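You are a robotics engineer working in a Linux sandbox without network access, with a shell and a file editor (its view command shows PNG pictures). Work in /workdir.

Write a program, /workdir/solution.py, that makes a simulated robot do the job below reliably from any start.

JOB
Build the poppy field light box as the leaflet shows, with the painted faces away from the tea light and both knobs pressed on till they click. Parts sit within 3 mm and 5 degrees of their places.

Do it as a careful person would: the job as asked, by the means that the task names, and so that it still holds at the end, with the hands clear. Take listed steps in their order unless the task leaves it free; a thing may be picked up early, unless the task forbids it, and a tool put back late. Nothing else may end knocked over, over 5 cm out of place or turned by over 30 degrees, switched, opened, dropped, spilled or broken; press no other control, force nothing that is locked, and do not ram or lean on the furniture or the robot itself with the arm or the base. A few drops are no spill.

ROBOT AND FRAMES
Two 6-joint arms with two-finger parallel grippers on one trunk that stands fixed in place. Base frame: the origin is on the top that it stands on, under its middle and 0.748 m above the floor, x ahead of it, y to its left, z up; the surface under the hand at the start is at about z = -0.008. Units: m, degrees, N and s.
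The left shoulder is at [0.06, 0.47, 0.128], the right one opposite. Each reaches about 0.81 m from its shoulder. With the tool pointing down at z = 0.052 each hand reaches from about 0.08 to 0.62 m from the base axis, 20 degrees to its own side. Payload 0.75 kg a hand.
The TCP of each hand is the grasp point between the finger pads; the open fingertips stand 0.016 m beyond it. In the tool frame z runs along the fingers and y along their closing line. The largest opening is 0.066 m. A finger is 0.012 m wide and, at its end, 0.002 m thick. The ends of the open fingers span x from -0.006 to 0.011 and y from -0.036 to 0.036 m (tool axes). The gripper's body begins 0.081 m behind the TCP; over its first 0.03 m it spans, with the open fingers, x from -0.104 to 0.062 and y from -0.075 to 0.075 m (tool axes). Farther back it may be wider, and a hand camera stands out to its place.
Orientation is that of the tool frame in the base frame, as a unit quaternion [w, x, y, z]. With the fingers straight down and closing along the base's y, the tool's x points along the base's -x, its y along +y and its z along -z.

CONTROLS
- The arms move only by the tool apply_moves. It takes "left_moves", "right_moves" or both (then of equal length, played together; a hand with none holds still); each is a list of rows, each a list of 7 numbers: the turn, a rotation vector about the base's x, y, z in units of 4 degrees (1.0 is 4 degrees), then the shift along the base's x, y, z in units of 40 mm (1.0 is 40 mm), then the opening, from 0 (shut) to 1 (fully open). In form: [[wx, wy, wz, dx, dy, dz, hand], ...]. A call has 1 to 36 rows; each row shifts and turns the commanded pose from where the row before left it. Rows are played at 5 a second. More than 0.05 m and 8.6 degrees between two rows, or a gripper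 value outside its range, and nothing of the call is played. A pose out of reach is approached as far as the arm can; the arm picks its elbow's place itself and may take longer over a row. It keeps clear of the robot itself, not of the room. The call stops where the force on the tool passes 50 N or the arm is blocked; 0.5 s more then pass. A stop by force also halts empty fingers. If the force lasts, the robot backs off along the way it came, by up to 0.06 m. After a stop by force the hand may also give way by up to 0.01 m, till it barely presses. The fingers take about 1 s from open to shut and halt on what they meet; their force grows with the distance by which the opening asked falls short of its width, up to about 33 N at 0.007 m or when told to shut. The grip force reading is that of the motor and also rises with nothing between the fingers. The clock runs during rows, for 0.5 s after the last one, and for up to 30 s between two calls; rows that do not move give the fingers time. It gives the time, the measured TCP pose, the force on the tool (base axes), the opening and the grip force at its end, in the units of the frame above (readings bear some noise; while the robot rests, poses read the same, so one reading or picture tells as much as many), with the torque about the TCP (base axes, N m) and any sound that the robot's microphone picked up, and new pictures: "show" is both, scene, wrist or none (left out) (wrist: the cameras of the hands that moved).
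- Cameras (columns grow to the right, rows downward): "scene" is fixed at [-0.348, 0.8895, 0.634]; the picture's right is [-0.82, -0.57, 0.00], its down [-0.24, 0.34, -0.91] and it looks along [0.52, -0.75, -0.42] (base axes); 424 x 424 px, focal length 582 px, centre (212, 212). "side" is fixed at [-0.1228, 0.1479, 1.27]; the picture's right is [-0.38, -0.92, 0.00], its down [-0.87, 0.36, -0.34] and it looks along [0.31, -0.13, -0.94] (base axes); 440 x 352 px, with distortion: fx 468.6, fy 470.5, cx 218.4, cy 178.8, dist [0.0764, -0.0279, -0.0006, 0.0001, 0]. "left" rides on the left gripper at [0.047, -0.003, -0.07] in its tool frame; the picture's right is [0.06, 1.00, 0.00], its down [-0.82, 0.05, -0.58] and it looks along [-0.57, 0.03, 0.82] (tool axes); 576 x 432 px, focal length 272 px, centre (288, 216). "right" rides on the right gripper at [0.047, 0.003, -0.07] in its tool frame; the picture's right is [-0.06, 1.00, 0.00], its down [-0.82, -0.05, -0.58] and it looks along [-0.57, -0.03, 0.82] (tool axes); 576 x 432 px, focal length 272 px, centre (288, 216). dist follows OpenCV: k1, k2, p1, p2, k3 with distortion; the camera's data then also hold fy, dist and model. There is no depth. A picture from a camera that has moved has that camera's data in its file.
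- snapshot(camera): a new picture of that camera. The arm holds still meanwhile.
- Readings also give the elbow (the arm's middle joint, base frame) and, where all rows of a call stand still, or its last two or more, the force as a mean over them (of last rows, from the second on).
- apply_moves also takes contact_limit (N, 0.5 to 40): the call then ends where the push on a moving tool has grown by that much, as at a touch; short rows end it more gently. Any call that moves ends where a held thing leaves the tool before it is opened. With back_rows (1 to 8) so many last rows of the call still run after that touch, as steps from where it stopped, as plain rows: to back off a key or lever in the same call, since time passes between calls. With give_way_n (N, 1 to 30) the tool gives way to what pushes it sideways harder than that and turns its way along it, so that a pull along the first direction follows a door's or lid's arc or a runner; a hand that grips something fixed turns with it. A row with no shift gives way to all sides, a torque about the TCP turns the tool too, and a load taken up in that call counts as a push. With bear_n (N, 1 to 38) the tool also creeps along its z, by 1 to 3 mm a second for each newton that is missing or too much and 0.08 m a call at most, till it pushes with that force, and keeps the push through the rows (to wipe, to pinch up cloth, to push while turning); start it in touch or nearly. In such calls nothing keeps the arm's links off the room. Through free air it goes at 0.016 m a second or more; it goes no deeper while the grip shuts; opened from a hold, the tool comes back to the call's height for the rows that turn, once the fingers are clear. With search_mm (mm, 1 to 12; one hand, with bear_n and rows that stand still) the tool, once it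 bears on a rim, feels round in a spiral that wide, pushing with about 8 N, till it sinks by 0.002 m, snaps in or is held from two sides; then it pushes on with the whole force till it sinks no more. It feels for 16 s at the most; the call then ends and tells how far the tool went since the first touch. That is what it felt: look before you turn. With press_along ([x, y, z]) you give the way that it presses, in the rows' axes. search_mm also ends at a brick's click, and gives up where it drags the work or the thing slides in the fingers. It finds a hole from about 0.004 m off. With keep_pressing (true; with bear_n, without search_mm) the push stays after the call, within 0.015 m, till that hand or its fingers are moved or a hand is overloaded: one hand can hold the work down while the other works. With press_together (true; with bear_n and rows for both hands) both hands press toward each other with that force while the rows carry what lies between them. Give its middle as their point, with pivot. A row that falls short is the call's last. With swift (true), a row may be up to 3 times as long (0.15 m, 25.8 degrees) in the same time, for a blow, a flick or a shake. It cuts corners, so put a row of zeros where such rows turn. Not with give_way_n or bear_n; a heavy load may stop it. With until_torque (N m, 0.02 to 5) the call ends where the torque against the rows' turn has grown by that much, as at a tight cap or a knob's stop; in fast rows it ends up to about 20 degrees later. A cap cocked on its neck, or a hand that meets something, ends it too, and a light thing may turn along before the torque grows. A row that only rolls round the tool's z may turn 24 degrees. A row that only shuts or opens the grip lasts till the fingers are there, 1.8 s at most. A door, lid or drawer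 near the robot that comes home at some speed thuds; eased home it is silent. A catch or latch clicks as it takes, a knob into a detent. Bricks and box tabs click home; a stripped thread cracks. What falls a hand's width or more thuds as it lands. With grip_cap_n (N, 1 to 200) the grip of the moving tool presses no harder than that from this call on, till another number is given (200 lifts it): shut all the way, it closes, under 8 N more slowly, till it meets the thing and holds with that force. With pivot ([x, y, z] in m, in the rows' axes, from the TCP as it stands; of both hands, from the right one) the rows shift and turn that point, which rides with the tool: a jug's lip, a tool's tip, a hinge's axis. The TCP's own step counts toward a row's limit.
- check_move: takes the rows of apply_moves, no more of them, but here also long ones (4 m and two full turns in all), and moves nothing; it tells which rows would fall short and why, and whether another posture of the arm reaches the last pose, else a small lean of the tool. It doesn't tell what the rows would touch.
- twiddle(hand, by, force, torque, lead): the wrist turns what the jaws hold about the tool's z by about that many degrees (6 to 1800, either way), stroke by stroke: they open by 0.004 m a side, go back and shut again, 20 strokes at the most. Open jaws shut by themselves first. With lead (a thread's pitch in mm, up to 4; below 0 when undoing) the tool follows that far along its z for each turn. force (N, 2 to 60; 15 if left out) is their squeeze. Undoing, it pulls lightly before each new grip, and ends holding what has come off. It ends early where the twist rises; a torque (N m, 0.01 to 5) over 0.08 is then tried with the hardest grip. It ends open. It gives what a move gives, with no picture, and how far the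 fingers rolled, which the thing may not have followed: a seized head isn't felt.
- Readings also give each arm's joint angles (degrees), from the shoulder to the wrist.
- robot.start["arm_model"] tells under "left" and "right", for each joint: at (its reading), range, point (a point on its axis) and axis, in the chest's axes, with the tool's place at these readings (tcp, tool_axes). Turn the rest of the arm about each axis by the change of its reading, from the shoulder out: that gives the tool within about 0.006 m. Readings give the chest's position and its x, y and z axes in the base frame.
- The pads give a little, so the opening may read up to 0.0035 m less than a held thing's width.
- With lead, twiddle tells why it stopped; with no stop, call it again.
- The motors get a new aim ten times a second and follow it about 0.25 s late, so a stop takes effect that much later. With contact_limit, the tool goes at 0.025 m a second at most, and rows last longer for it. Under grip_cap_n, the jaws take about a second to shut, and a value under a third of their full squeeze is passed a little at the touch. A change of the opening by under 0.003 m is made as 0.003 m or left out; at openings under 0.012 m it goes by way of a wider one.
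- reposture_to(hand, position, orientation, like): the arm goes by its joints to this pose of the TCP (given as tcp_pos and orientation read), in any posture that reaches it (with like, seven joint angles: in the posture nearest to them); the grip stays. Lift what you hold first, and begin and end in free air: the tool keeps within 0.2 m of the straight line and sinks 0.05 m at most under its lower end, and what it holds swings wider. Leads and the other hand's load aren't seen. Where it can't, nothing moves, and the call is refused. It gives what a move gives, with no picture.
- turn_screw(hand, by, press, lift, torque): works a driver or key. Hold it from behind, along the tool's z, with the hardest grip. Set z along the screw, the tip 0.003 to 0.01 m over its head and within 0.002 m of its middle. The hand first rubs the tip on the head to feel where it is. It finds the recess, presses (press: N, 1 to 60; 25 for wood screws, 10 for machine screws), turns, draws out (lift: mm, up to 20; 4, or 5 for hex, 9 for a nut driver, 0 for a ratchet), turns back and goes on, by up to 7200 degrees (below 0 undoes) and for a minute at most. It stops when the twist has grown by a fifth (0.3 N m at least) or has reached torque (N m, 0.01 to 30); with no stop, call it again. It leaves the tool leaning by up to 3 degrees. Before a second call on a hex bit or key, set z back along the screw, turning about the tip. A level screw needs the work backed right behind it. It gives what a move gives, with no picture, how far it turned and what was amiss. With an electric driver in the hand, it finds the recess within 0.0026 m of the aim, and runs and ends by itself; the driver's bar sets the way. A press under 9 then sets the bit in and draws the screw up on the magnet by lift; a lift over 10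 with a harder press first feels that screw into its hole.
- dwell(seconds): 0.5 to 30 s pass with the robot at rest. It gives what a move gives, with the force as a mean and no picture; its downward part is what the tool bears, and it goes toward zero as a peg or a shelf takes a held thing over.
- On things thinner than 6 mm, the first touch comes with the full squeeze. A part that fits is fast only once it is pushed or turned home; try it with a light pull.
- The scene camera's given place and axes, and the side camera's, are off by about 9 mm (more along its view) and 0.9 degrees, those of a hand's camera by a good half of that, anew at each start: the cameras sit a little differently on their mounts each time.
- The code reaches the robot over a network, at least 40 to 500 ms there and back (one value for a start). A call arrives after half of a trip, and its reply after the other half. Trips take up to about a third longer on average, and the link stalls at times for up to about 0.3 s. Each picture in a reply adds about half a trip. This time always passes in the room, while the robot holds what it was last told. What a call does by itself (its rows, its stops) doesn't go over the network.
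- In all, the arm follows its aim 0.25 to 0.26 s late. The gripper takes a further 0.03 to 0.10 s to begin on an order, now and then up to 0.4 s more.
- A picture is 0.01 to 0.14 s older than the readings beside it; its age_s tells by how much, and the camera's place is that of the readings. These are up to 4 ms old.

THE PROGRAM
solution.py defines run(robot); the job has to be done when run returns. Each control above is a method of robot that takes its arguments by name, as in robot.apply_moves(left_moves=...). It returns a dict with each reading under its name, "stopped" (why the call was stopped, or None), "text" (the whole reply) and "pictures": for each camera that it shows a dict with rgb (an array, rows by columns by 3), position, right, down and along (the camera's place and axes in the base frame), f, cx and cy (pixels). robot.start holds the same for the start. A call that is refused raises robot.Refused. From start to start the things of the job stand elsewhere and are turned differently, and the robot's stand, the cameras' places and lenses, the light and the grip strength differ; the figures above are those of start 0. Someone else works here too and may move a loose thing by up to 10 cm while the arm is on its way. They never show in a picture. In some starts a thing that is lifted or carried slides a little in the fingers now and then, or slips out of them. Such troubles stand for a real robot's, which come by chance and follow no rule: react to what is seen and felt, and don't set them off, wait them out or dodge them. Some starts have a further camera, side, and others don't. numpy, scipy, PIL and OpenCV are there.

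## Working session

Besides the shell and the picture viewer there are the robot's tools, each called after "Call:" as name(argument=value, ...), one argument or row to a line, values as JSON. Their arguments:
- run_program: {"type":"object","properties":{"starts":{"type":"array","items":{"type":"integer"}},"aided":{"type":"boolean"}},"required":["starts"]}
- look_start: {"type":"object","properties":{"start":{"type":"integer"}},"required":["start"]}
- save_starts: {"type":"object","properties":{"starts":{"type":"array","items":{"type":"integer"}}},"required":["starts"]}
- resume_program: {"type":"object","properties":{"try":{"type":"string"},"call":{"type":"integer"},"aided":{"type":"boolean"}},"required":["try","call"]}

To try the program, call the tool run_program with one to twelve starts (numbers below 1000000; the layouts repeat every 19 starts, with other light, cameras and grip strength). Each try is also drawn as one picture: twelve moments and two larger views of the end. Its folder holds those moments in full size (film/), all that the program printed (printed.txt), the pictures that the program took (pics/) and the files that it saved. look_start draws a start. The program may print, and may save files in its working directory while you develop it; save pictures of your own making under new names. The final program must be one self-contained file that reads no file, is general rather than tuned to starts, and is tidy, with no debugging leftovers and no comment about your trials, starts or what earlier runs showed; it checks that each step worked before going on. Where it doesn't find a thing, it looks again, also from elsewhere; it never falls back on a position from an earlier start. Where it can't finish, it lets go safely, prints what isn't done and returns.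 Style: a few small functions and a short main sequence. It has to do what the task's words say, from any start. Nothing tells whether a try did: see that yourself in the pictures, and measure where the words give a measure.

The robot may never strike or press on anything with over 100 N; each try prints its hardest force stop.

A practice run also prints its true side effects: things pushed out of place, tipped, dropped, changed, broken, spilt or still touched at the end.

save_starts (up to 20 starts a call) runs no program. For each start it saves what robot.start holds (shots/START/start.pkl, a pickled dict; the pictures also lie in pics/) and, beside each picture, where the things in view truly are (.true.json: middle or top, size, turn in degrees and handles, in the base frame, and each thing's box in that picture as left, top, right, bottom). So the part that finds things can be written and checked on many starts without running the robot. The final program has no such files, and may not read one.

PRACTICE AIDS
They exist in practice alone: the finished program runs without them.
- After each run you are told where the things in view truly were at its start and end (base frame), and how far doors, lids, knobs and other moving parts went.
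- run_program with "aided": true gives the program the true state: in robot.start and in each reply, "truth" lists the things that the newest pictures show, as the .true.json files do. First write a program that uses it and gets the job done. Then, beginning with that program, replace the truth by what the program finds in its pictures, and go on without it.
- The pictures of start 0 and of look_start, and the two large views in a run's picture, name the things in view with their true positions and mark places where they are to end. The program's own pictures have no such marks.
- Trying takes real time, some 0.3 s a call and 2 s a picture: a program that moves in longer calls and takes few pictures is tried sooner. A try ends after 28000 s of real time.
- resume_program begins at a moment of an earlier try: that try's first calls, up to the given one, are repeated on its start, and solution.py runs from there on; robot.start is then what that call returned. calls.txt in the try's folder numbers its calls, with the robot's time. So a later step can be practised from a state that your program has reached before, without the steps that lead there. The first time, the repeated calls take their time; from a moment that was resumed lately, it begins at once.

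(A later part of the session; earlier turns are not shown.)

```bash
cd /workdir; cat src/d_vision.py src/e_motion.py
```

```text
# ---------------------------------------------------------------- vision

SURPRISE = 45


class View:
    """A picture of a hand camera, with maps of its edges and colours."""

    def __init__(self, arm, picture):
        self.arm, self.camera, self.focal, self.q = arm, arm.camera, picture['f'], arm.q
        self.centre = np.array([picture['cx'], picture['cy']]) - 0.5
        self.rgb = np.float32(picture['rgb'])
        self.size = np.array(self.rgb.shape[1::-1])
        self.cache = {}

    def pixels(self, points):
        return points[..., :2] / np.maximum(points[..., 2:], 1) * self.focal + self.centre

    def edge_maps(self, blur):
        """For eight directions, how strongly an edge across that direction stands out."""
        if blur not in self.cache:
            soft = cv2.GaussianBlur(np.sqrt(self.rgb + 8) * 20, (0, 0), 0.8)
            gx, gy = cv2.Sobel(soft, -1, 1, 0) / 8, cv2.Sobel(soft, -1, 0, 1) / 8
            xx, xy, yy = (gx * gx).sum(2), (gx * gy).sum(2), (gy * gy).sum(2)
            maps = []
            for angle in np.arange(8) * np.pi / 8:
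                c, s = np.float32([np.cos(angle), np.sin(angle)])
                power = xx * c * c + 2 * xy * c * s + yy * s * s
                edge = power / (power + 30) * (power / (xx + yy + 0.01)) ** 5
                maps.append(cv2.GaussianBlur(cv2.dilate(edge, np.ones((int(blur) * 2 - 1,) * 2)), (0, 0), blur * 0.7))
            self.cache[blur] = np.array(maps) - 0.7 * cv2.blur(np.mean(maps, 0), (25, 25))
        return self.cache[blur]

    def colour_map(self, colour):
        if colour not in self.cache:
            r, g, b = cv2.split(cv2.GaussianBlur(self.rgb, (0, 0), 1) + 5)
            warm, red = (r - b) / (r + b), (r - g) / (r + g)
            test = {'wood': np.minimum((warm - 0.1) / 0.08, (r - 55) / 25),
                    'brown': np.min([(0.14 - abs(red - 0.16)) / 0.04, (warm + 0.02) / 0.05, (145 - g) / 35], 0),
                    'white': np.minimum((0.17 - abs(warm)) / 0.06, (g - 85) / 50)}[colour]
            self.cache[colour] = np.clip(test, 0, 1)
        return self.cache[colour]

    def lookup(self, maps, pixels, *layer):
        x, y = np.moveaxis(np.clip(pixels + 0.5, 0, self.size - 1).astype(int), -1, 0)
        return maps[(*layer, y, x)] * ((pixels > 0) & (pixels < self.size - 1)).all(-1)

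    def inside(self, points):
        pixels = self.pixels(points)
        return (points[:, 2] > 25) & (pixels > 5).all(1) & (pixels < self.size - 6).all(1)

    def sees(self, points, without=()):
        camera = self.camera.pose()
        seen = self.inside(carry(inv(camera), points))
        seen[seen] = ~hidden(points[seen], camera[:3, 3], screens(self.arm.scene, without))
        return seen

    def edges_of(self, body):
        rows = body.shape.outline(self.camera.pose_in(body)[:3, 3])
        return rows[self.sees(carry(body.pose(), rows[:, :3]))]

    def paint_of(self, body):
        """Points that should show the body's colour, and points around a knob that should not, with their weights."""
        core, middle = body.shape.core[self.sees(carry(body.pose(), body.shape.core), [body])], body.shape.middle
        halo = middle + 1.35 * (self.edges_of(body)[::2, :3] - middle) if body.shape is KNOB else core[:0]
        return np.vstack([core, halo]), np.r_[np.ones(len(core)) / max(1, len(core)), -np.ones(len(halo)) / max(1, len(halo))]

    def slopes(self, seen, rows):
        """Pixels and normals of edge samples, and their shift along the normal for each twist of the body."""
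        points = carry(seen, rows[:, :3])
        pixels = self.pixels(points)
        normals = unit(self.pixels(points + 0.1 * rows[:, 3:] @ seen[:3, :3].T) - pixels)[:, ::-1] * (-1, 1)
        pull = np.c_[normals, -(normals * points[:, :2]).sum(1) / points[:, 2]] * self.focal / points[:, 2:]
        pull = pull @ seen[:3, :3]
        return pixels, normals, np.c_[np.cross(rows[:, :3], pull), pull]

    def twists(self, body):
        """From the filter's errors to the body's twist against this camera, in the body's frame."""
        return adjoint(inv(body.pose())) @ (body.jacobian() - self.camera.jacobian())

    def nearest_edges(self, pixels, normals, reach):
        """How far along each normal the picture has an edge, and how strong it is."""
        steps = np.arange(-reach - 1, reach + 1.01, 0.25)
        along = normals[:, ::-1] * (-1, 1)
        places = pixels[:, None, None] + steps[:, None, None] * normals[:, None, None]
        places = np.float32(places + np.array([-1.5, -0.5, 0.5, 1.5])[:, None] * along[:, None, None])
        strips = cv2.remap(self.rgb, places.reshape(len(pixels), -1, 2), None, cv2.INTER_CUBIC,
                           borderMode=cv2.BORDER_REPLICATE).reshape(len(pixels), len(steps), 4, 3)
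        profile, slant = strips.mean(2), (strips[:, :, 2:] - strips[:, :, :2]).mean(2) / 2
        rise = norm(profile[:, 5:] - profile[:, :-5], axis=2) / 1.25
        steps, level = (steps[5:] + steps[:-5]) / 2, np.sqrt(profile[:, 2:-3].mean(2).clip(0) / 100 + 0.15)
        before, peak, after = rise[:, :-2], rise[:, 1:-1], rise[:, 2:]
        sharp = (peak > after) & (peak >= before) & (peak > 2 * norm(slant[:, 3:-4], axis=2))
        strength = sharp * peak / level[:, 1:-1]
        best = (np.minimum(strength, 25) * np.exp(-(steps[1:-1] / reach) ** 2 * 1.5)).argmax(1)
        a, b, c, strength = (v[np.arange(len(best)), best] for v in (before, peak, after, strength))
        return steps[best + 1] + 0.125 * np.clip((a - c) / (a - 2 * b + c - 1e-6), -1, 1), strength


def screens(scene, without=()):
    return np.concatenate([scene.solids(without), *(arm.solids() for arm in scene.arms)])


def snap(arm):
    """Takes a picture. What the filter has learnt of the arms' local error fades as they move."""
    scene = arm.scene
    for each in scene.arms:
        keep, slot = np.exp(-norm(each.q - each.looked_from) / 60), each.tool.slot
        scene.covariance[slot] *= keep
        scene.covariance[:, slot] *= keep
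        each.tool.loosen((1 - keep ** 2) * WOBBLE)
        each.tool.local, each.looked_from = pose_of(keep * twist_of(each.tool.local)), each.q
    reply = arm.robot.snapshot(camera=arm.side)
    scene.listen(reply)
    return View(arm, reply['pictures'][arm.side])


def information(view, bodies):
    """How much a picture from the camera's present place would tell about the bodies."""
    rows = [view.slopes(body.pose_in(view.camera), view.edges_of(body))[2] @ view.twists(body) for body in bodies]
    rows = np.vstack([slopes / max(1, len(slopes) / 100) ** 0.25 for slopes in rows])
    return np.linalg.slogdet(np.eye(rows.shape[1]) + rows.T @ rows @ view.arm.scene.covariance)[1]


def rough_fits(body, views, colour):
    """Samples the filter's uncertainty and climbs on the edge maps. Returns the two best (score, correction)."""
    covariance, parts = body.scene.covariance, []
    for view in views:
        rows = view.edges_of(body)
        if len(rows) > 5:
            rows, seen = rows[::len(rows) // 130 + 1], body.pose_in(view.camera)
            parts.append((view, seen, rows[:, :3], *view.slopes(seen, rows)[1:], view.twists(body), view.paint_of(body)))
    if not parts:
        return []
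    values, vectors = np.linalg.eigh(covariance)
    root = vectors * np.sqrt(values.clip(0))
    moves = np.vstack([slopes @ twists @ root for *_, slopes, twists, _ in parts])
    pixels, axes = np.linalg.svd(moves / np.sqrt(len(moves)), full_matrices=False)[1:]
    axes, pixels = root @ axes[pixels > 0.15].T, pixels[pixels > 0.15]
    taken = body.scene.solids([body, body.scene.tray]) if body in body.scene.loose() else []

    def score(samples, blur):
        total = -0.006 * (samples ** 2).sum(1)
        for view, seen, points, normals, _, twists, (paint, shares) in parts:
            poses = seen @ pose_of(samples @ (twists @ axes).T)
            layer = np.round(np.arctan2(normals[:, 1], normals[:, 0]) * 8 / np.pi).astype(int) % 8
            value = view.lookup(view.edge_maps(blur), view.pixels(carry(poses, points)), layer).mean(1)
            if colour and len(paint):
                value += 0.3 * (view.lookup(view.colour_map(colour), view.pixels(carry(poses, paint))) @ shares - 1)
            if len(taken):
                value -= distance(carry(view.camera.pose() @ poses, body.shape.middle[None]), taken)[:, 0] < 6
            total += value * len(points) / len(moves)
        return total

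    count = int(np.clip(10 * np.prod(np.maximum(1, pixels / 1.2)), 60, 6000))
    samples = 1.2 * RNG.standard_normal((count, len(pixels)))
    samples[0] = 0
    values = np.concatenate([score(chunk, 3) for chunk in np.array_split(samples, len(samples) // 2000 + 1)])
    for keep, step, blur in (60, 4, 3), (40, 2.5, 3), (30, 2, 2), (20, 1.5, 2), (12, 1, 1), (8, 0.7, 1), (6, 0.4, 1):
        samples = samples[np.argsort(-values)[:keep]]
        jitter = RNG.standard_normal((len(samples), 14, len(pixels))) * np.minimum(0.6, 0.7 * step / pixels)
        jitter[:, 0] = 0
        trials = samples[:, None] + jitter
        values = score(np.concatenate(trials), blur).reshape(len(samples), -1)
        samples, values = trials[np.arange(len(samples)), values.argmax(1)], values.max(1)
    best = []
    for i in np.argsort(-values):
        if all(norm((samples[i] - samples[j]) * pixels) > 1.5 for j in best):
            best.append(i)
    return [(values[i], axes @ samples[i]) for i in best[:2]]


def fine_fit(body, views, colour, error):
    """An iterated filter update from a rough correction. Returns how well the body then matches, 0 to 1."""
    scene = body.scene
    scene.correct(error)
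    prior, one = scene.covariance, np.eye(len(error))
    for reach in (3, 2, 2, 1.5):
        slopes, gaps, weights = [], [], []
        for view in views:
            rows = view.edges_of(body)
            if len(rows):
                pixels, normals, slope = view.slopes(body.pose_in(view.camera), rows)
                gap, strength = view.nearest_edges(pixels, normals, reach)
                slopes.append(slope @ view.twists(body))
                gaps.append(gap)
                weights.append(np.clip((strength - 3) / 12, 0, 1) / (0.3 + (0.35 * norm(slope[:, 3:], axis=1)) ** 2))
        if sum(map(len, gaps)) < 8:
            return 0
        slopes, gaps, weights, before = np.vstack(slopes), np.concatenate(gaps), np.concatenate(weights), error
        for _ in range(4):
            misses = gaps - slopes @ (error - before)
            weighted = slopes.T * weights / (1 + (misses / (0.3 * reach)) ** 2) / max(1, len(gaps) / 100) ** 0.5
            gain = prior @ inv(one + weighted @ slopes @ prior)
            error = gain @ weighted @ (gaps + slopes @ before)
        scene.correct(error - before)
    scene.covariance = (gain + gain.T) / 2
    match = np.mean((weights > 0) / (1 + (misses / 0.9) ** 4))
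    for view in views * bool(colour):
        paint, shares = view.paint_of(body)
        if (shares > 0).sum() > 3:
            hits = view.lookup(view.colour_map(colour), view.pixels(carry(body.pose_in(view.camera), paint)))
            match *= np.clip(hits @ shares / 0.5, 0, 1)
    surprise = error @ weighted @ (gaps - slopes @ (error - before))
    return match * SURPRISE / max(surprise, SURPRISE)


def locate(body, views, guesses=(), need=None):
    """Fits a body where it is expected, or else around each guess (parent, pose, covariance). True if it is there."""
    scene = body.scene
    saved, fits = scene.save(), []
    for guess in guesses or [None]:
        body.known = True
        if guess:
            body.hang(*guess)
        colour = (guess or body in scene.loose()) and body.shape.colour
        fits += [(value, colour, error, scene.save()) for value, error in rough_fits(body, views, colour)]
    best, body.match = saved, 0
    fits.sort(key=lambda fit: -fit[0])
    for value, colour, error, state in fits[:4]:
        if value > fits[0][0] - 0.08:
            scene.restore(state)
            match = fine_fit(body, views, colour, error)
            if guesses:
                match *= min(1, len(views[0].edges_of(body)) / body.shape.enough)
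            if match > body.match:
                best, body.match = scene.save(), match
    found = body.match > (need or body.shape.need)
    scene.restore(best if found else saved)
    return found


# ---------------------------------------------------------------- motion

ROOM = np.array([block((-900, 1500), (-1500, 1500), (-500, 0)), block((-400, 40), (-45, 45), (0, 900)),
                 block((-400, 58), (-58, 58), (0, 75)), block((-900, 1500), (-1500, -550), (0, 1500)),
                 block((-900, 1500), (550, 1500), (0, 1500)), block((130, 600), (400, 600), (0, 55)),
                 block((130, 600), (-600, -400), (0, 55))])
CRUISE = 150
REST = np.array([25, -5, 85, 0, 100, 0])
SWEEP = np.array([1, 1, 0.8, 0.5, 0.5, 0.3])


def gaps(arm, q, opening, without=(), laden=True, alone=False):
    """For each of the postures q, the gap between each ball of the arm and everything else."""
    scene, other = arm.scene, arm.other()
    centres, radii = arm.balls(q, opening, laden)
    solids = scene.solids([arm.load, other.load, *without])
    solids = np.concatenate([solids, ROOM @ inv(scene.table.pose()), *scene.unseen])
    low, high = centres.reshape(-1, 3).min(0), centres.reshape(-1, 3).max(0)
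    nearest = (solids[..., :3] * np.where(solids[..., :3] > 0, low, high)).sum(-1) + solids[..., 3]
    free = distance(centres, solids[nearest.max(1) <= max(80, nearest.max(1).min())])
    if not alone:
        far_centres, far_radii = other.balls(np.array([other.q, *other.claims]), other.opening)
        apart = cdist(centres.reshape(-1, 3), far_centres.reshape(-1, 3)) - np.tile(far_radii, len(far_centres))
        free = np.minimum(free, apart.min(1).reshape(free.shape) - 8)
    return free - radii


def clearance(*arguments, **options):
    return gaps(*arguments, **options).min(-1)


def strain(q):
    """A cost that grows towards the joints' limits, and is infinite beyond them."""
    slack = np.minimum(q - LOWEST, HIGHEST - q)
    cost = (np.maximum(0, 1 - slack / (10, 10, 25, 25, 25, 20)) ** 2).sum(-1) * 2
    return np.where((slack >= 0).all(-1), cost, np.inf)


def route(arm, goal, opening, margin):
    """Postures that lead to the goal, or None: two trees grown towards each other, then cut short.

    The arm keeps the margin from everything, but for those of its balls that are nearer at one end, close to that end.
    """
    ends = np.array([arm.q, goal])
    at_ends = gaps(arm, ends, opening) - 1.5

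    def free(a, b):
        q = np.linspace(a, b, int(norm((a - b) * SWEEP) / 1.5) + 2)
        allowed = at_ends + 0.5 * norm((q[:, None] - ends) * SWEEP, axis=2, keepdims=True)
        return (gaps(arm, q, opening) > np.minimum(margin, allowed.min(1))).all()

    trees = [[ends[0]]], [[ends[1]]]
    way = list(ends) if free(*ends) else None
    for attempt in range(0 if way else 500):
        middle = ends[0] + RNG.uniform(-0.1, 1.1) * (ends[1] - ends[0])
        via = np.clip(middle + RNG.standard_normal(6) * min(30, 6 + attempt / 6) / SWEEP ** 0.5, LOWEST, HIGHEST)
        if free(via, via):
            branches = [min(tree, key=lambda branch: norm((branch[-1] - via) * SWEEP)) for tree in trees]
            reached = [free(branch[-1], via) for branch in branches]
            if all(reached):
                way = branches[0] + [via] + branches[1][::-1]
                break
            for tree, branch in itertools.compress(zip(trees, branches), reached):
                tree.append(branch + [via])
    if way is None:
        return None
    for _ in range(20 * (len(way) > 2)):
        i, j = np.sort(RNG.choice(len(way) - 1, 2, replace=False))
        a, b = [way[k] + RNG.random() * (way[k + 1] - way[k]) for k in (i, j)]
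        if free(a, b):
            way = way[:i + 1] + [a, b] + way[j + 1:]
    return way


def eased(count):
    return (1 - np.cos(np.linspace(0, np.pi, int(count) + 2)[1:])) / 2


def travel(arm, goal, grip=None):
    """Moves to a posture, clear of everything. The other arm is sent off if it is in the way."""
    arm.demand(goal)
    opening = arm.opening if grip is None else max(grip, arm.opening)
    room = clearance(arm, goal, opening, alone=True)
    if clearance(arm, goal, opening) < min(room, 10):
        park(arm.other())
    way = room > -7 and (route(arm, goal, opening, 20) or route(arm, goal, opening, 9))
    if not way:
        raise Trouble(f'no free way for the {arm.side} arm')
    marks = np.r_[0, np.cumsum(norm(np.diff(way, axis=0) / (2.6, 2.6, 3, 5, 4.5, 5.5), axis=1) + 1e-6)]
    at = eased(marks[-1] * (1.25 if arm.load else 1) + 1) * marks[-1]
    arm.follow(np.stack([np.interp(at, marks, angles) for angles in np.transpose(way)], 1), grip)


def glide(arm, tool, step=12, grip=None, free=True):
    """Moves the tool along a straight line."""
    start = arm.tool.pose()
    twist = twist_of(inv(start) @ tool)
    shares = eased(max(norm(twist[3:]) / step, np.degrees(norm(twist[:3])) / 3))
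    path = arm.solve(start @ pose_of(np.outer(shares, twist)))
    if abs(np.diff([arm.q, *path], axis=0)).max() > 25:
        raise Trouble(f'the {arm.side} wrist would flip')
    arm.follow(path, grip, free)


def settle(arm, tool, points, tolerance, rounds=5):
    """Backs up and comes down again till these points of the tool frame are in place, above all sideways.

    Every joint thus arrives the way it will go on, with its play taken up. Returns the miss.
    """
    goal, above = arm.solve(np.array([tool, shift(z=5) @ tool]))
    back = np.where(above > goal, 1, -1) * np.maximum(abs(above - goal), 0.3)
    for attempt in range(rounds + 1):
        miss = norm((carry(tool, points) - carry(arm.tool.pose(), points)) * (1, 1, 0.4), axis=1).max()
        if attempt == rounds or miss < tolerance and (attempt or tolerance > 1):
            return miss
        arm.follow(goal + np.outer([1, 1, 0.5, 0], back))


def rise(arm, height):
    """Raises the tool straight up by that much, or as far as its joints allow."""
    tools = np.array([shift(z=z) for z in np.linspace(0, max(height, 0), 21)]) @ arm.tool.pose()
    postures = arm.solve(tools)
    fine = ((postures > np.minimum(LOWEST, arm.q - 2)) & (postures < np.maximum(HIGHEST, arm.q + 2))).all(1)
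    top = tools[np.cumprod(fine[1:]).sum()]
    if top[2, 3] > tools[0, 2, 3] + 5:
        glide(arm, top)


def park(arm):
    if abs(REST - arm.q).max() > 6:
        travel(arm, REST, None if arm.load else 66)


def viewpoints(arm, target, distances, elevations):
    """Free postures, drawn at random, in which the arm's camera faces the target."""
    bearing, elevation, away, high, flip = RNG.uniform((0, elevations[0], distances[0], -3, 0),
                                                       (360, elevations[1], distances[1], 22, 1.3), (900, 5)).T
    cameras = shift(*target) @ turn(Z, bearing) @ turn(Y, 90 + elevation) @ turn(Z, np.where(flip < 1, 90, -90))
    cameras[:, :3, 3] -= cameras[:, :3, 2] * away[:, None]
    options = arm.solve(cameras @ turn(X, -high) @ inv(arm.camera.local))
    options = options[strain(options) < 1.2][:400]
    return list(options[clearance(arm, options, 66) > 15]) if len(options) else []


def look(arm, target, merit, distances=(190, 300), elevations=(15, 85), shoot=True):
    """Takes a picture of the target from the place, among many tried, that has the highest merit."""
    options = []
    for wider in range(8):
        if len(options) < 25:
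            options += viewpoints(arm, target, np.add(distances, (0, 25 * wider)), np.add(elevations, (0, 4 * wider)))
    blank, here, merits = View(arm, arm.robot.start['pictures'][arm.side]), (arm.q, arm.opening), []
    for arm.q in options[:40]:
        arm.opening = 66
        merits.append(merit(blank) - norm(arm.q - here[0]) / 400)
    arm.q, arm.opening = here
    for best in np.argsort(merits)[::-1][:4]:
        try:
            travel(arm, options[best], 66)
            return snap(arm) if shoot else None
        except Trouble:
            continue
    raise Trouble(f'no place for the {arm.side} camera')
```

```bash
cd /workdir; cat src/f_survey.py src/g_job.py
```

```text
# ---------------------------------------------------------------- finding things

PAINTS = {'blue': (-0.22, -0.5), 'purple': (0.18, -0.47), 'yellow': (0.23, 0.78), 'red': (0.86, 0),
          'green': (-0.32, 0.31)}
BARE = 0.17, 0.26
LYING = shift(-12, 0, 8) @ turn(Y, 83.2)


class Kit(Scene):
    """The robot and the things of the job."""

    def __init__(self, robot):
        super().__init__()
        self.left, self.right = Arm(self, robot, 'left'), Arm(self, robot, 'right')
        self.base = Body(self, 'base', BASE)
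        self.rack, self.leaflet = Body(self, 'panel rack', FULL_RACK), Body(self, 'leaflet', LEAFLET)
        self.light, self.roof = Body(self, 'tea light', LIGHT), Body(self, 'roof', ROOF)
        self.panels = [Body(self, 'panel', PANEL) for _ in SLOTS]
        self.walls = [Body(self, 'side wall', WALL) for _ in range(2)]
        self.knobs = [Body(self, 'knob', KNOB) for _ in range(2)]
        self.worker, self.grasp, self.target = self.right, None, self.base

    def ground(self, point):
        """The height of the table, or of the parts board's floor, under a point."""
        over = self.tray.known and (abs(carry(inv(self.tray.local), np.array([point]))[0, :2]) < (113, 128)).all()
        return FLOOR if over else 0


def guesses_for(kit, body, centre, size):
    """The ways in which a thing may stand or lie in a region."""
    yaws = {BASE: range(0, 360, 20), LEAFLET: [-90], TRAY: [-100, -80], FULL_RACK: [-100, -80],
            LIGHT: [0], KNOB: [0]}.get(body.shape, range(0, 180, 20))
    small = body.shape.skin is not None
    if body.parent and not small:
        yaws = heading(body.local) + np.arange(-40, 41, 20)
    rests = [turn(Z, yaw) for yaw in yaws]
    if body.shape is KNOB:
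        rests += [turn(Z, yaw) @ LYING for yaw in range(0, 360, 30)]
    guesses = [(*place, spread(1.5, 1.5)) for place in body.places.values()]
    return guesses + [(kit.table, shift(*place[:2], kit.ground(place) * small) @ rest,
                       spread((0, 0, 9), (35, 35, 0), inv(rest) @ shift(z=rest[2, 3])))
                      for place in region(centre, size, 110) for rest in rests if body.shape is not PANEL]


def region(centre, size, step):
    return grid(*[(c - s / 2, c + s / 2) for c, s in zip(centre, np.ones(2) * size)], (0, 0), step)


def resting(body, degrees, mm):
    """The uncertainty of a thing that may have been pushed along the table."""
    return spread((0, 0, degrees), (mm, mm, 0), inv(body.pose()) @ shift(*body.middle()))


def lay(kit, part):
    """Sets a loose part on what is under it, so that it goes along when that is moved."""
    ground, pose = kit.ground(part.middle()), part.pose_in(kit.table)
    lift = ground - round(carry(pose, part.shape.skin)[:, 2].min() / FLOOR) * FLOOR
    under = kit.tray if ground else kit.table
    part.hang(under, kit.table.pose_in(under) @ shift(z=lift) @ pose, resting(part, 3, 2 + abs(lift) / 2))


def spot(kit, body, view, centre, size):
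    """Searches one picture for a thing."""
    saved = kit.save()
    found = locate(body, [view], guesses_for(kit, body, centre, size), body.shape.need + 0.07)
    if found and body in kit.loose():
        lay(kit, body)
        found = locate(body, [view])
    if not found:
        kit.restore(saved)
    return found


def track(kit, view, bodies):
    """Refits those of the things that the picture shows well. One that is not where it was counts as a change."""
    for body in bodies:
        if body in kit.loose():
            body.loosen(resting(body, 2, 1))
        shown = body.known and len(view.edges_of(body)) / body.shape.enough
        if shown > 0.6 and not locate(body, [view], need=0.56) and shown > 1.3:
            body.known = body not in kit.loose()
            kit.changes += body.known
            spot(kit, body, view, body.middle()[:2], 110)


def find(kit, arm, bodies, centre, size, looks=4):
    """Looks over a region, from a new side each time, till all these things are found."""
    cover, reach = region(centre, np.add(size, 100), 25) + (0, 0, 10), ((260, 380), (45, 85))
    if bodies == [kit.leaflet]:
        cover, reach = carry(shift(*centre) @ turn(Z, -90), LEAFLET.edges[:, :3] * 1.15), ((330, 450), (15, 50))
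    fresh = np.ones(len(cover))
    for _ in range(looks):
        view = look(arm, cover.mean(0), lambda view: 12 * fresh @ view.sees(cover) / fresh.sum(), *reach)
        fresh[view.sees(cover)] *= 0.4
        track(kit, view, [kit.base, kit.tray, kit.rack, *kit.loose()])
        for body in bodies:
            if not body.known:
                spot(kit, body, view, centre, size)
        if all(body.known for body in bodies):
            return True
    return False


def study(kit, arm, bodies):
    """One more picture, from where it tells most about these things and about the arm itself."""
    track(kit, look(arm, bodies[0].middle(), lambda view: information(view, bodies)), bodies)


def paint_costs(samples):
    """How unlike each paint each face is, under the colour cast that fits best; 9 where it is bare or unseen.

    Colours are compared by their log ratios of red to green and of green to blue.
    """
    tints = np.array([np.median(-np.diff(np.log(np.add(colours, 15))), 0) if len(colours) > 4 else (9, 9)
                      for colours in samples])
    casts = region((0, 0), 0.6, 0.05)[:, :2]
    misses = norm(tints[:, None] - casts[:, None, None] - [*PAINTS.values(), BARE], axis=3)
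    misses = misses[np.argmin(misses.min(2).clip(0, 0.4).sum(1) + norm(casts, axis=1))]
    return np.where(misses[:, :5] < np.minimum(misses[:, 5:], 0.5), misses[:, :5], 9).reshape(5, 2, 5)


def name_panels(kit):
    """Tells the panels apart by the paint on their top bars, and turns each one's -y to its painted face."""
    faces = {(panel, side): [] for panel in kit.panels for side in (-1, 1)}

    def shown(view, panel, side):
        bar = carry(panel.pose(), np.array([(x, 2.2 * side, 95.5) for x in range(-50, 51, 5)]))
        return bar[view.sees(bar) & (unit(view.camera.pose()[:3, 3] - bar) @ panel.pose()[:3, 1] * side > 0.3)]

    def merit(view):
        return sum(min(len(shown(view, *face)), 12) / (6 + len(colours)) * (1 if face[0] in unsure else 0.05)
                   for face, colours in faces.items())

    unsure = kit.panels
    for _ in range(7):
        view = look(kit.left, kit.rack.pose()[:3, 3] + (0, 0, 80), merit, (190, 290), (25, 60))
        track(kit, view, [kit.rack, kit.base])
        for panel in kit.panels:
            locate(panel, [view])
        for face, colours in faces.items():
            x, y = np.round(view.pixels(carry(inv(view.camera.pose()), shown(view, *face)))).astype(int).T
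            colours += list(view.rgb[y, x])
        costs = paint_costs(faces.values())
        rows, paints = linear_sum_assignment(costs.min(1))
        unsure = list(itertools.compress(kit.panels, costs.min(1)[rows, paints] > 1))
        if not unsure:
            for panel, paint, cost in zip(kit.panels, paints, costs):
                panel.name = list(PAINTS)[paint] + ' panel'
                panel.hang(kit.rack, panel.local @ turn(Z, 180 * cost[:, paint].argmin()), spread(0.3, 0.3))
                panel.remember(kit.rack, panel.local)
            kit.panels = [kit.panels[i] for i in np.argsort(paints)]
            return
    raise Trouble('the panels could not be told apart')


def calibrate(kit):
    """Finds the big things and views them from several sides. False if one of them did not stay put meanwhile."""
    changes = kit.changes
    for arm, bodies, centre, size, studies in (
            (kit.right, [kit.base], (240, 0), (110, 0), [[kit.base]]),
            (kit.right, [kit.tray], (290, -240), (100, 0), []),
            (kit.right, [*kit.walls, kit.roof], (290, -210), 110, [[kit.tray, kit.base]] * 2 + [[kit.base]]),
            (kit.left, [kit.rack], (280, 220), (100, 0), [[kit.rack, kit.base]] * 2 + [[kit.base]]),
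            (kit.right, [kit.leaflet], (440, 0), (70, 0), [[kit.base, kit.leaflet]])):
        park(arm.other())
        if not (find(kit, arm, bodies, centre, size) or find(kit, arm, bodies, centre, np.add(size, 110))):
            return False
        for group in studies:
            study(kit, arm, group)
        if kit.changes > changes:
            return False
    return True


def survey(kit):
    """Finds everything, calibrating both arms on the way."""
    kit.unseen = [[block((60, 520), (-420, 420), (0, 135)), block((400, 700), (-300, 300), (0, 270)),
                   block((550, 1500), (-900, 900), (0, 1500))]]
    for arm in kit.arms:
        arm.anchor(arm.q + (0, -8, 4, 0, 4, 0))
        park(arm)
    blank = kit.save()
    for _ in range(6):
        if calibrate(kit):
            break
        kit.restore(blank)
    else:
        raise Trouble('the base, the boards and the leaflet were not all found')
    kit.rack.shape = RACK
    for panel, y in zip(kit.panels, SLOTS):
        panel.hang(kit.rack, shift(0, y, FLOOR), spread(0.3, 0.3))
        panel.known = True
    find(kit, kit.right, [kit.roof, *kit.walls, kit.light, *kit.knobs], kit.tray.local[:2, 3], 110)
    park(kit.right)
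    name_panels(kit)
    park(kit.left)
    kit.unseen = []


# ---------------------------------------------------------------- planning

class Handling:
    """How a kind of part is held and fitted.

    `way` leads from over its seat into it, in stages that are checked. `turns` tells how freely it turns between
    the pads about each axis of the tool.
    """

    def __init__(self, width, height, depth, entry, way, sides=(0, 180), offsets=(0,), turns=(0, 1, 0),
                 symmetric=True, force=200):
        self.width, self.entry, self.way, self.drop, self.turns = width, entry, way, way[-1][-1][2, 3], np.array(turns)
        self.sides, self.symmetric, self.round, self.force = np.array(sides), symmetric, len(sides) > 2, force
        ways = list(itertools.product(offsets, range(-90, 91, 10)))
        self.grasps = turn(Z, self.sides)[:, None] @ np.array(
            [shift(x, 0, height) @ turn(Y, tilt) @ DOWN @ shift(z=depth - TIP) for x, tilt in ways])
        self.costs = np.array([(x / 40) ** 2 for x, _ in ways])
        self.pinch = shift(z=TIP - depth)


def down(*heights):
    return [shift(z=z) for z in heights]


def corner_first(x, z):
    return shift(70 + x, 0, z) @ turn(Y, 3) @ shift(-70)


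ROUND = range(0, 360, 20)
HANDLING = {
    LIGHT: Handling(38, 14, 5, 6, [down(10), down(2, 0)], ROUND, force=6),
    PANEL: Handling(4, 95, 11, 12, [[corner_first(-1.8, 16)], [corner_first(-1.8, 7.8), corner_first(1.7, 7.8),
                                                                shift(1.5, 0, 6.5), shift(z=0.3)]],
                    offsets=(0, -20, 20, -40, 40), symmetric=False),
    WALL: Handling(14, 84.5, 5.5, 106, [down(110), down(102, 97), down(75, 50, 30, 14), down(6)],
                   offsets=(-10, 10, -30, 30)),
    ROOF: Handling(16, 17, 6, 17.5, [down(21.5), down(13.5, 9.5), down(0.5)], offsets=(0, -15, 15)),
    KNOB: Handling(20, 16.5, 4.5, 10.5, [down(14.5), down(6.5, 2.5)], ROUND, turns=(1, 1, 1)),
}
BACK, SLACK = shift(z=-55), 16


def holds(arm, part, pose, lift, slack, back=shift(z=-30)):
    """The cost of each grasp of the part at this pose, with room to back off and to lift; infinite if it fails."""
    how = HANDLING[part.shape]
    tools = pose @ how.grasps
    postures = arm.solve(np.array([tools, shift(z=lift) @ tools, tools @ back]))
    tilt = np.degrees(np.arccos(-tools[..., 2, 2].clip(-1, 1)))
    costs = strain(postures[:2]).sum(0) + strain(postures[2]) / 4 + (tilt / 35) ** 2 + how.costs
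    costs += np.where(np.isfinite(strain(arm.solve(shift(z=max(lift, CRUISE - pose[2, 3])) @ tools))), 0, 1)
    costs[abs(tools[..., 2, 1]) > 0.2] = np.inf
    able = np.isfinite(costs)
    if able.any():
        gaps = np.min([clearance(arm, postures[stage, able], how.width + slack * share, [part], False, alone=True)
                       for stage, share in ((0, 0), (0, 0.5), (0, 1), (1, 1), (2, 1)) if slack > 0 or share == 1], 0)
        costs[able] += np.where(gaps > -0.5, np.exp(-gaps / 2) / (4 if part.shape is WALL else 1), np.inf)
    return costs


def pickings(arm, part, pose):
    return holds(arm, part, pose, 30, SLACK, BACK)


def best_way(part, starts, ends):
    """The cheapest grasp that suits both poses: its cost, the grasp, and the part's turn at the end."""
    how = HANDLING[part.shape]
    costs = starts + (ends.min(0) if how.symmetric else ends)
    side, way = np.unravel_index(costs.argmin(), costs.shape)
    end_side = ends[:, way].argmin() if how.symmetric else side
    return costs[side, way], how.grasps[side, way], turn(Z, how.sides[end_side] - how.sides[side])


def free_slots(kit, panel):
    taken = [other.local[1, 3] for other in kit.panels if other.parent is kit.rack and other is not panel]
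    return [shift(0, y, FLOOR) @ turn(Z, yaw) for y in SLOTS for yaw in (0, 180) if (abs(y - np.array(taken)) > 9).all()]


def free_spots(kit, part):
    """Places on the table where the part can rest on its own, clear of everything."""
    solids = np.concatenate([kit.solids([part]), ROOM[1:] @ inv(kit.table.pose())])
    rests = [turn(Z, yaw) for yaw in ((0,) if part.shape is KNOB else (0, 45, 90, 135))]
    if part.shape is KNOB and part.local[2, 2] < 0.5:
        rests += [turn(Z, yaw) @ LYING for yaw in (0, 45, 90)]
    spots = [shift(x, y, kit.ground((x, y, 0))) @ rest for x, y, _ in grid((100, 420), (-330, 110), (0, 0), 20)
             for rest in rests]
    skins = carry(np.array(spots), part.shape.skin)
    feet = skins.mean(1, keepdims=True) + (skins - skins.mean(1, keepdims=True))[:, skins[0, :, 2] < 26] * (1.3, 1.3, 1)
    feet[..., 2] = skins[..., 2].min(1, keepdims=True) + 1.5
    level = np.ptp([[kit.ground(point) for point in foot] for foot in feet], axis=1) == 0
    return [pose for pose, skin, foot in itertools.compress(zip(spots, skins, feet), level)
            if distance(carry(kit.table.pose(), foot), solids).min() > 0
            and distance(carry(kit.table.pose() @ shift(z=18), skin), solids).min() > 14]


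def plan(kit, part, seat):
    """Chooses the hand, the grasp and the next place: the seat, or a free spot from which the seat is reached.

    A held part keeps its grasp. With no seat, any free spot will do.
    """
    how = HANDLING[part.shape]
    if any(arm.load for arm in kit.arms):
        same = norm(how.grasps - kit.grasp, axis=(2, 3)) == 0
        starts = {arm: np.where(same & bool(arm.load), 0, np.inf) for arm in kit.arms}
    else:
        starts = {arm: pickings(arm, part, part.pose()) for arm in kit.arms}
    parent, pose = (kit.base, seat) if seat is not None else part.places['home']
    ends = {arm: holds(arm, part, shift(z=how.drop + 3) @ parent.pose() @ pose, how.entry - how.drop + 8, 6)
            for arm in kit.arms}
    options = []
    for arm in kit.arms:
        cost, grasp, spin = best_way(part, starts[arm], ends[arm])
        options.append((cost, arm, grasp, parent, pose @ spin))
    ground, find_spots, bother = (kit.rack, free_slots, 5) if part.shape is PANEL else (kit.table, free_spots, 2)
    if min(option[0] for option in options) > 5:
        spots = find_spots(kit, part)
        ease = [sum(strain(arm.solve(ground.pose() @ pose @ how.grasps)).min().clip(0, 9) for arm in kit.arms
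                    if np.isfinite(starts[arm].min()) or np.isfinite(ends[arm].min())) + RNG.random() * 2
                for pose in spots]
        for pose in [spots[i] for i in np.argsort(ease)[:30]]:
            there = {arm: pickings(arm, part, ground.pose() @ pose) for arm in kit.arms}
            onward = min(best_way(part, there[arm], ends[arm])[0] for arm in kit.arms) if seat is not None else 0
            for arm in kit.arms:
                cost, grasp, spin = best_way(part, starts[arm], there[arm])
                options.append((cost + onward + bother, arm, grasp, ground, pose @ spin))
    cost, arm, kit.grasp, parent, pose = min(options, key=lambda option: option[0])
    if not np.isfinite(cost):
        raise Trouble(f'no way to take the {part.name} to its place')
    return arm, parent, pose
```

```bash
cd /workdir; cat src/h_handle.py src/z_main.py
```

```text
# ---------------------------------------------------------------- handling

def search(kit, body):
    """Finds a thing that is not where it was last seen: near that place, or else anywhere on the table."""
    last = (body if body.parent else kit.tray).middle()[:2]
    for centre, size in (last, 110), (last, 220), ((280, -220), 220), ((260, 0), 220), ((280, 220), 220):
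        arm = kit.left if centre[1] > 60 else kit.right
        arm = arm.other() if arm.load else arm
        park(arm.other())
        if find(kit, arm, [body], centre, size, 3):
            return
    raise Trouble(f'the {body.name} was not found')


def refit(kit, body, views, spreads):
    """Fits a body that may have moved a little or more; a wider spread is taken only if it matches better."""
    saved, fits = kit.save(), {}
    for doubt, covariance in zip(itertools.count(0, 0.05), spreads):
        if max(fits, default=0) + doubt < 0.95:
            body.loosen(covariance)
            if locate(body, views):
                fits[body.match - doubt] = kit.save()
            kit.restore(saved)
    kit.restore(fits[max(fits)] if fits else saved)
    return bool(fits)


def check(kit, body, views):
    """Updates the pose of the base or of a board. If it has been moved, the step is given up."""
    shown = sum(len(view.edges_of(body)) for view in views) >= 40
    if shown and not refit(kit, body, views, [resting(body, 0.25, 0.4), resting(body, 2.5, 4)]):
        body.known = False
        spot(kit, body, views[0], body.middle()[:2], 110)
        raise Trouble(f'the {body.name} has moved')


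def pick(kit, arm, part):
    """Takes a close look at the part, grips it and lifts it."""
    how, kit.worker = HANDLING[part.shape], arm
    park(arm.other())
    travel(arm, arm.solve(part.pose() @ kit.grasp @ BACK), min(66, how.width + SLACK + 10))
    view = snap(arm)
    if part.parent.shape:
        check(kit, part.parent, [view])
    part.loosen(resting(part, 4, 1.5) if part in kit.loose() else spread(1, 1))
    if not locate(part, [view]):
        part.known = False
        spot(kit, part, view, part.middle()[:2], 0)
        raise Trouble(f'the {part.name} has moved')
    tool = part.pose() @ kit.grasp
    glide(arm, tool @ shift(z=-22), grip=how.width + SLACK)
    settle(arm, tool @ shift(z=-22), how.pinch[None, :3, 3], 1.8, 2)
    glide(arm, tool, 7)
    settle(arm, tool, how.pinch[None, :3, 3], 1.2, 3)
    arm.squeeze(0, grip_cap_n=how.force)
    if not max(0.8, how.width - 4.5) < arm.opening < how.width + 2.5:
        let_go(arm, part)
        part.known = False
        raise Trouble(f'the {part.name} was missed')
    part.remember(part.parent, part.local)
    hold(kit, arm, part)
    glide(arm, shift(z=16) @ arm.tool.pose(), 4, free=False)
    rise(arm, CRUISE - part.pose()[2, 3])


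def let_go(arm, part):
    arm.load = None
    arm.squeeze(min(66, max(HANDLING[part.shape].width, arm.opening) + 7))
    glide(arm, arm.tool.pose() @ shift(z=-25), 6)
    rise(arm, 30)


def hold(kit, arm, part):
    """Hangs the part on the tool. The pads set it square to them, but not where it sits between them."""
    how, arm.load = HANDLING[part.shape], part
    slid = twist_of(inv(how.pinch) @ part.pose_in(arm.tool) @ kit.grasp @ how.pinch) * np.r_[how.turns == 1, 1, 0, 1]
    held = how.pinch @ pose_of(slid) @ inv(kit.grasp @ how.pinch)
    part.hang(arm.tool, held, spread(np.maximum(2 * how.turns, (1, 2, 0.6)), (1.5, 0.6, 1.5), inv(held) @ how.pinch))


def sliding(part, degrees, mm):
    """The uncertainty of a held part: the pads leave it free to shift and turn between them."""
    how = HANDLING[part.shape]
    turns = 0.08 + degrees * np.maximum(how.turns, (degrees / 12, 0, 0))
    return spread(turns, (mm, 0.05, mm), inv(part.local) @ how.pinch)


def watch(kit, arm, part, place, heights):
    """Brings the other hand's camera to where it best sees the held part on its way down to the place."""
    postures = arm.solve(np.array(down(*heights)) @ place @ inv(part.local))
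    here, saved = arm.q, kit.save()
    part.loosen(sliding(part, 3, 3))
    kit.target.loosen(resting(kit.target, 1, 2))

    def merit(view):
        total = 0
        for arm.q in postures[[0, -1]]:
            total += information(view, [part, kit.target]) / 2
        arm.q = here
        return total

    arm.claims = list(postures)
    try:
        look(arm.other(), place[:3, 3] + (0, 0, heights[-1] / 2 + 15), merit, (170, 300), (8, 50), shoot=False)
    finally:
        arm.claims = []
        kit.restore(saved)


def measure(kit, arm, part, own=False):
    """Updates the poses of the held part and of its target, from the other hand's picture and maybe its own."""
    views = [snap(each) for each in (arm.other(), arm)[:1 + own]]
    check(kit, kit.target, views)
    if not refit(kit, part, views, [sliding(part, 0.7, 0.4), sliding(part, 2.5, 2), sliding(part, 10, 6)]):
        raise Trouble(f'the {part.name} is not seen in the hand')


def offset(part, place):
    """How far the part's foot is from the place, at the most: sideways and upwards."""
    how, pose = HANDLING[part.shape], part.pose()
    spin = heading(inv(place) @ pose)
    pose = pose @ turn(Z, -spin if how.round else -180 * round(spin / 180) * how.symmetric)
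    foot = part.shape.skin[part.shape.skin[:, 2] == 0]
    misses = carry(pose, foot) - carry(place, foot)
    return norm(misses[:, :2], axis=1).max(), misses[:, 2].max()


def align(arm, part, place, tolerance):
    """Brings the held part to a place in free air."""
    tool, reach = place @ inv(part.local), part.shape.skin[:, 0].max() * (not HANDLING[part.shape].round)
    if norm((tool - arm.tool.pose())[:3, 3]) > 8:
        glide(arm, tool, 8)
    settle(arm, tool, carry(part.local, np.array([(-reach, 0, 0), (reach, 0, 0)])), tolerance)


def lower(arm, part, place):
    """Eases the held part to a place where it may touch, making up for what it falls short. False if it catches."""
    extra = np.zeros(3)
    for _ in range(3):
        glide(arm, shift(*extra) @ place @ inv(part.local), 3.5, free=False)
        miss = (place - part.pose())[:3, 3]
        if miss[2] > -1.8 and norm(miss[:2]) < 2.2:
            break
        extra = extra + miss.clip(-1.2, 1.2) * (1, 1, 0.7)
    return miss[2] > -2.6 and norm(miss[:2]) < 2.8


def enter(kit, arm, part, parent, way):
    """Leads the held part along its way, given in the parent's frame. False as soon as it catches."""
    align(arm, part, shift(z=2) @ parent.pose() @ way[0][0], 3)
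    measure(kit, arm, part, own=True)
    align(arm, part, parent.pose() @ way[0][0], 0.75 if parent.shape else 2)
    for stage in way[1:]:
        places = parent.pose() @ stage
        if len(stage) > 2 and part.shape is WALL:
            for place in places:
                align(arm, part, place, 1.2)
        elif not all(lower(arm, part, place) for place in places) or part in kit.clicked:
            return part in kit.clicked
        measure(kit, arm, part)
        aside, above = offset(part, parent.pose() @ stage[-1])
        if aside > 2.5 or above > 4:
            return part in kit.clicked
    return True


def fit(kit, arm, part, parent, seat):
    """Lowers the held part into its seat, or onto a free spot, and lets go. A knob is pressed on first."""
    kit.target = parent if parent.shape else kit.base
    if parent in (kit.base, kit.rack):
        way = [[seat @ pose for pose in stage] for stage in HANDLING[part.shape].way]
    else:
        way = [[shift(z=z) @ seat] for z in (14, 0.3)]
    place, hover, drop = parent.pose() @ seat, way[0][0][2, 3] - seat[2, 3], way[-1][-1][2, 3] - seat[2, 3]
    heights = np.linspace(hover + 4, max(hover + 16, CRUISE - place[2, 3]), 12)
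    postures = arm.solve(np.array(down(*heights)) @ place @ inv(part.local))
    top = np.isfinite(strain(postures)).cumsum().argmax()
    travel(arm, postures[top])
    watch(kit, arm, part, place, np.linspace(drop, heights[top], 6))
    measure(kit, arm, part)
    align(arm, part, shift(z=heights[top]) @ parent.pose() @ seat, 4)
    part.remember(parent, seat)
    for _ in range(3):
        if enter(kit, arm, part, parent, way):
            break
        glide(arm, shift(z=hover + 3 - (part.pose()[2, 3] - place[2, 3])) @ arm.tool.pose(), 6, free=False)
    else:
        raise Trouble(f'the {part.name} does not go in')
    if part.shape is KNOB and parent is kit.base:
        press(kit, arm, part)
    part.hang(parent, seat, spread((2, 1, 1), (0.7, 0.7, 3)))
    if part in kit.loose():
        lay(kit, part)
    let_go(arm, part)


def press(kit, arm, knob):
    """Pushes down on the knob, harder and harder till it clicks or the fingers slide, and eases off."""
    start, height = arm.q, arm.tool.pose()[2, 3]
    for force in 12, 20, 28, 35, 42:
        if knob not in kit.clicked and arm.tool.pose()[2, 3] > height - (5 if arm.load else 9):
            arm.push(start, knob.middle(), force)
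    arm.push(arm.q, knob.middle(), 0)


def touch(kit, part, pose):
    """Sets shut fingers where they would hold the part if it had this pose on the base. Returns their arm."""
    how = HANDLING[part.shape]
    costs = np.array([holds(arm, part, shift(z=8) @ kit.base.pose() @ pose, 30, -how.width) for arm in kit.arms])
    if not np.isfinite(costs.min()):
        raise Trouble(f'no way to reach the {part.name}')
    hand, side, way = np.unravel_index(costs.argmin(), costs.shape)
    arm = kit.worker = kit.arms[hand]
    park(arm.other())
    travel(arm, arm.solve(shift(z=38) @ kit.base.pose() @ pose @ how.grasps[side, way]), 50)
    view = snap(arm)
    check(kit, kit.base, [view])
    locate(part, [view])
    tool = kit.base.pose() @ pose @ how.grasps[side, way]
    arm.squeeze(0)
    glide(arm, shift(z=8) @ tool, 8)
    settle(arm, shift(z=8) @ tool, how.pinch[None, :3, 3], 0.8)
    glide(arm, tool, 3, free=False)
    return arm


def straighten(kit):
    """Strokes upright the panels that have come to lean in their grooves."""
    seats = {panel: panel.places['seat'][1] for panel in kit.panels}
    for arm in kit.arms * 5:
        try:
            get_clear(kit, kit.worker)
            park(arm.other())
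            for panel, seat in seats.items():
                panel.hang(kit.base, seat, spread((2.2, 0.1, 0.2), (0.5, 0.3, 0.3)))
            top = (kit.base.pose() @ (0, ROD_Y, WALL_TOP, 1))[:3]
            view = look(arm, top, lambda view: information(view, [kit.base, *seats]), (130, 220), (45, 88))
            check(kit, kit.base, [view])
            found = [panel for panel in seats if locate(panel, [view])]
            leans = {(inv(seats[panel]) @ panel.local @ (0, 0, 100, 1))[1]: panel for panel in found}
            lean = max(leans, key=abs, default=0)
            if 3.5 < abs(lean) < 10:
                seat, side = seats[leans[lean]], np.sign(lean)
                arm = touch(kit, leans[lean], seat @ shift(0, lean + 6 * side, 12.5))
                stroke = kit.base.pose()[:3, 1] * (-lean - 0.5 * side)
                glide(arm, shift(*stroke) @ arm.tool.pose(), 1.5, free=False)
            elif len(found) == len(seats) and abs(lean) < 10:
                return
        except Trouble:
            continue
    print('Not sure that all panels stand upright.')


def seated(kit, part, seat):
    """Whether a part that has been let go is in its seat. In doubt, it is viewed from other sides."""
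    views, seen = [snap(arm) for arm in kit.arms], 0
    for arm in [None] + kit.arms * 2:
        if arm:
            park(arm.other())
            views = [look(arm, part.middle(), lambda view: information(view, [part, kit.base]), (160, 280), (8, 70))]
        check(kit, kit.base, views)
        part.loosen(spread(1, 0.7))
        if sum(len(view.edges_of(part)) for view in views) > 25 and locate(part, views):
            seen += 1
            if max(offset(part, kit.base.pose() @ seat)) < (4 if part.shape is KNOB else 2.3):
                return True
            if seen > 1:
                return False
    part.known = False
    raise Trouble(f'the {part.name} is not seen in its place')


def get_clear(kit, arm):
    """Notices a part that has slipped out of the hand, and raises the hand."""
    part = arm.load
    if part:
        arm.squeeze(0)
        if arm.opening < HANDLING[part.shape].width * 0.3:
            part.hang(kit.table, part.pose_in(kit.table), spread(1, 1))
            arm.load, part.known = None, False
        else:
            hold(kit, arm, part)
    rise(arm, CRUISE - (arm.load or arm.tool).pose()[2, 3])


def move(kit, part, seat):
    """Takes the part to its seat, or to a free spot."""
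    arm, parent, place = plan(kit, part, seat)
    if not arm.load:
        pick(kit, arm, part)
    fit(kit, arm, part, parent, place)


def install(kit, part, seat):
    """Works on a part till it is seen in its seat and, if it is a knob, has clicked."""
    kit.part, why = part, 'it does not sit right'
    for _ in range(15):
        try:
            get_clear(kit, kit.worker)
            for body in kit.base, kit.tray, kit.rack, part:
                if not body.known:
                    search(kit, body)
            if part.parent is not kit.base or not (seated(kit, part, seat) or part in kit.clicked):
                move(kit, part, seat)
            elif part.shape is KNOB and part not in kit.clicked:
                press(kit, touch(kit, part, shift(z=14) @ part.local), part)
            else:
                return
        except Trouble as trouble:
            why = trouble
    raise Trouble(f'the {part.name} is not fitted ({why}), nor are the parts after it')


def steps(kit):
    """The parts and their seats on the base, in the leaflet's order."""
    yield kit.light, shift(0, 54, 9)
    for k, panel in enumerate(kit.panels):
        yield panel, shift(0, ROD_Y + 40 - 20 * k, DECK - 12)
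    sides = sorted((-ROD_X, ROD_X), key=lambda x: -(kit.base.pose() @ (x, ROD_Y, 0, 1))[1])
    for wall, x in zip(sorted(kit.walls, key=lambda wall: -wall.pose()[1, 3]), sides):
        yield wall, shift(x, ROD_Y, DECK) @ turn(Z, 90)
    yield kit.roof, shift(0, ROD_Y, WALL_TOP)
    for knob, x in zip(kit.knobs, sides):
        yield knob, shift(x, ROD_Y, ROOF_TOP)


def put_back(arm, part):
    """Sets the held part down, by feel alone, where it came from."""
    parent, local = part.places['home']
    travel(arm, arm.solve(shift(z=30) @ parent.pose() @ local @ inv(part.local)))
    align(arm, part, shift(z=15) @ parent.pose() @ local, 1)
    lower(arm, part, parent.pose() @ local)
    part.hang(parent, local, spread(1, 1))
    let_go(arm, part)


def withdraw(kit):
    """Puts down what is still held and takes both hands clear."""
    for attempt in range(4):
        try:
            get_clear(kit, kit.worker)
            if kit.worker.load and attempt < 2:
                move(kit, kit.worker.load, None)
            elif kit.worker.load:
                put_back(kit.worker, kit.worker.load)
            for arm in kit.arms:
                park(arm)
            return
        except Trouble as trouble:
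            print('While clearing the hands:', trouble)


def run(robot):
    kit = Kit(robot)
    try:
        survey(kit)
        for part, seat in steps(kit):
            if part is kit.roof:
                straighten(kit)
            install(kit, part, seat)
        print('The light box is built.')
    except Trouble as trouble:
        print('Not done:', trouble)
    withdraw(kit)
```

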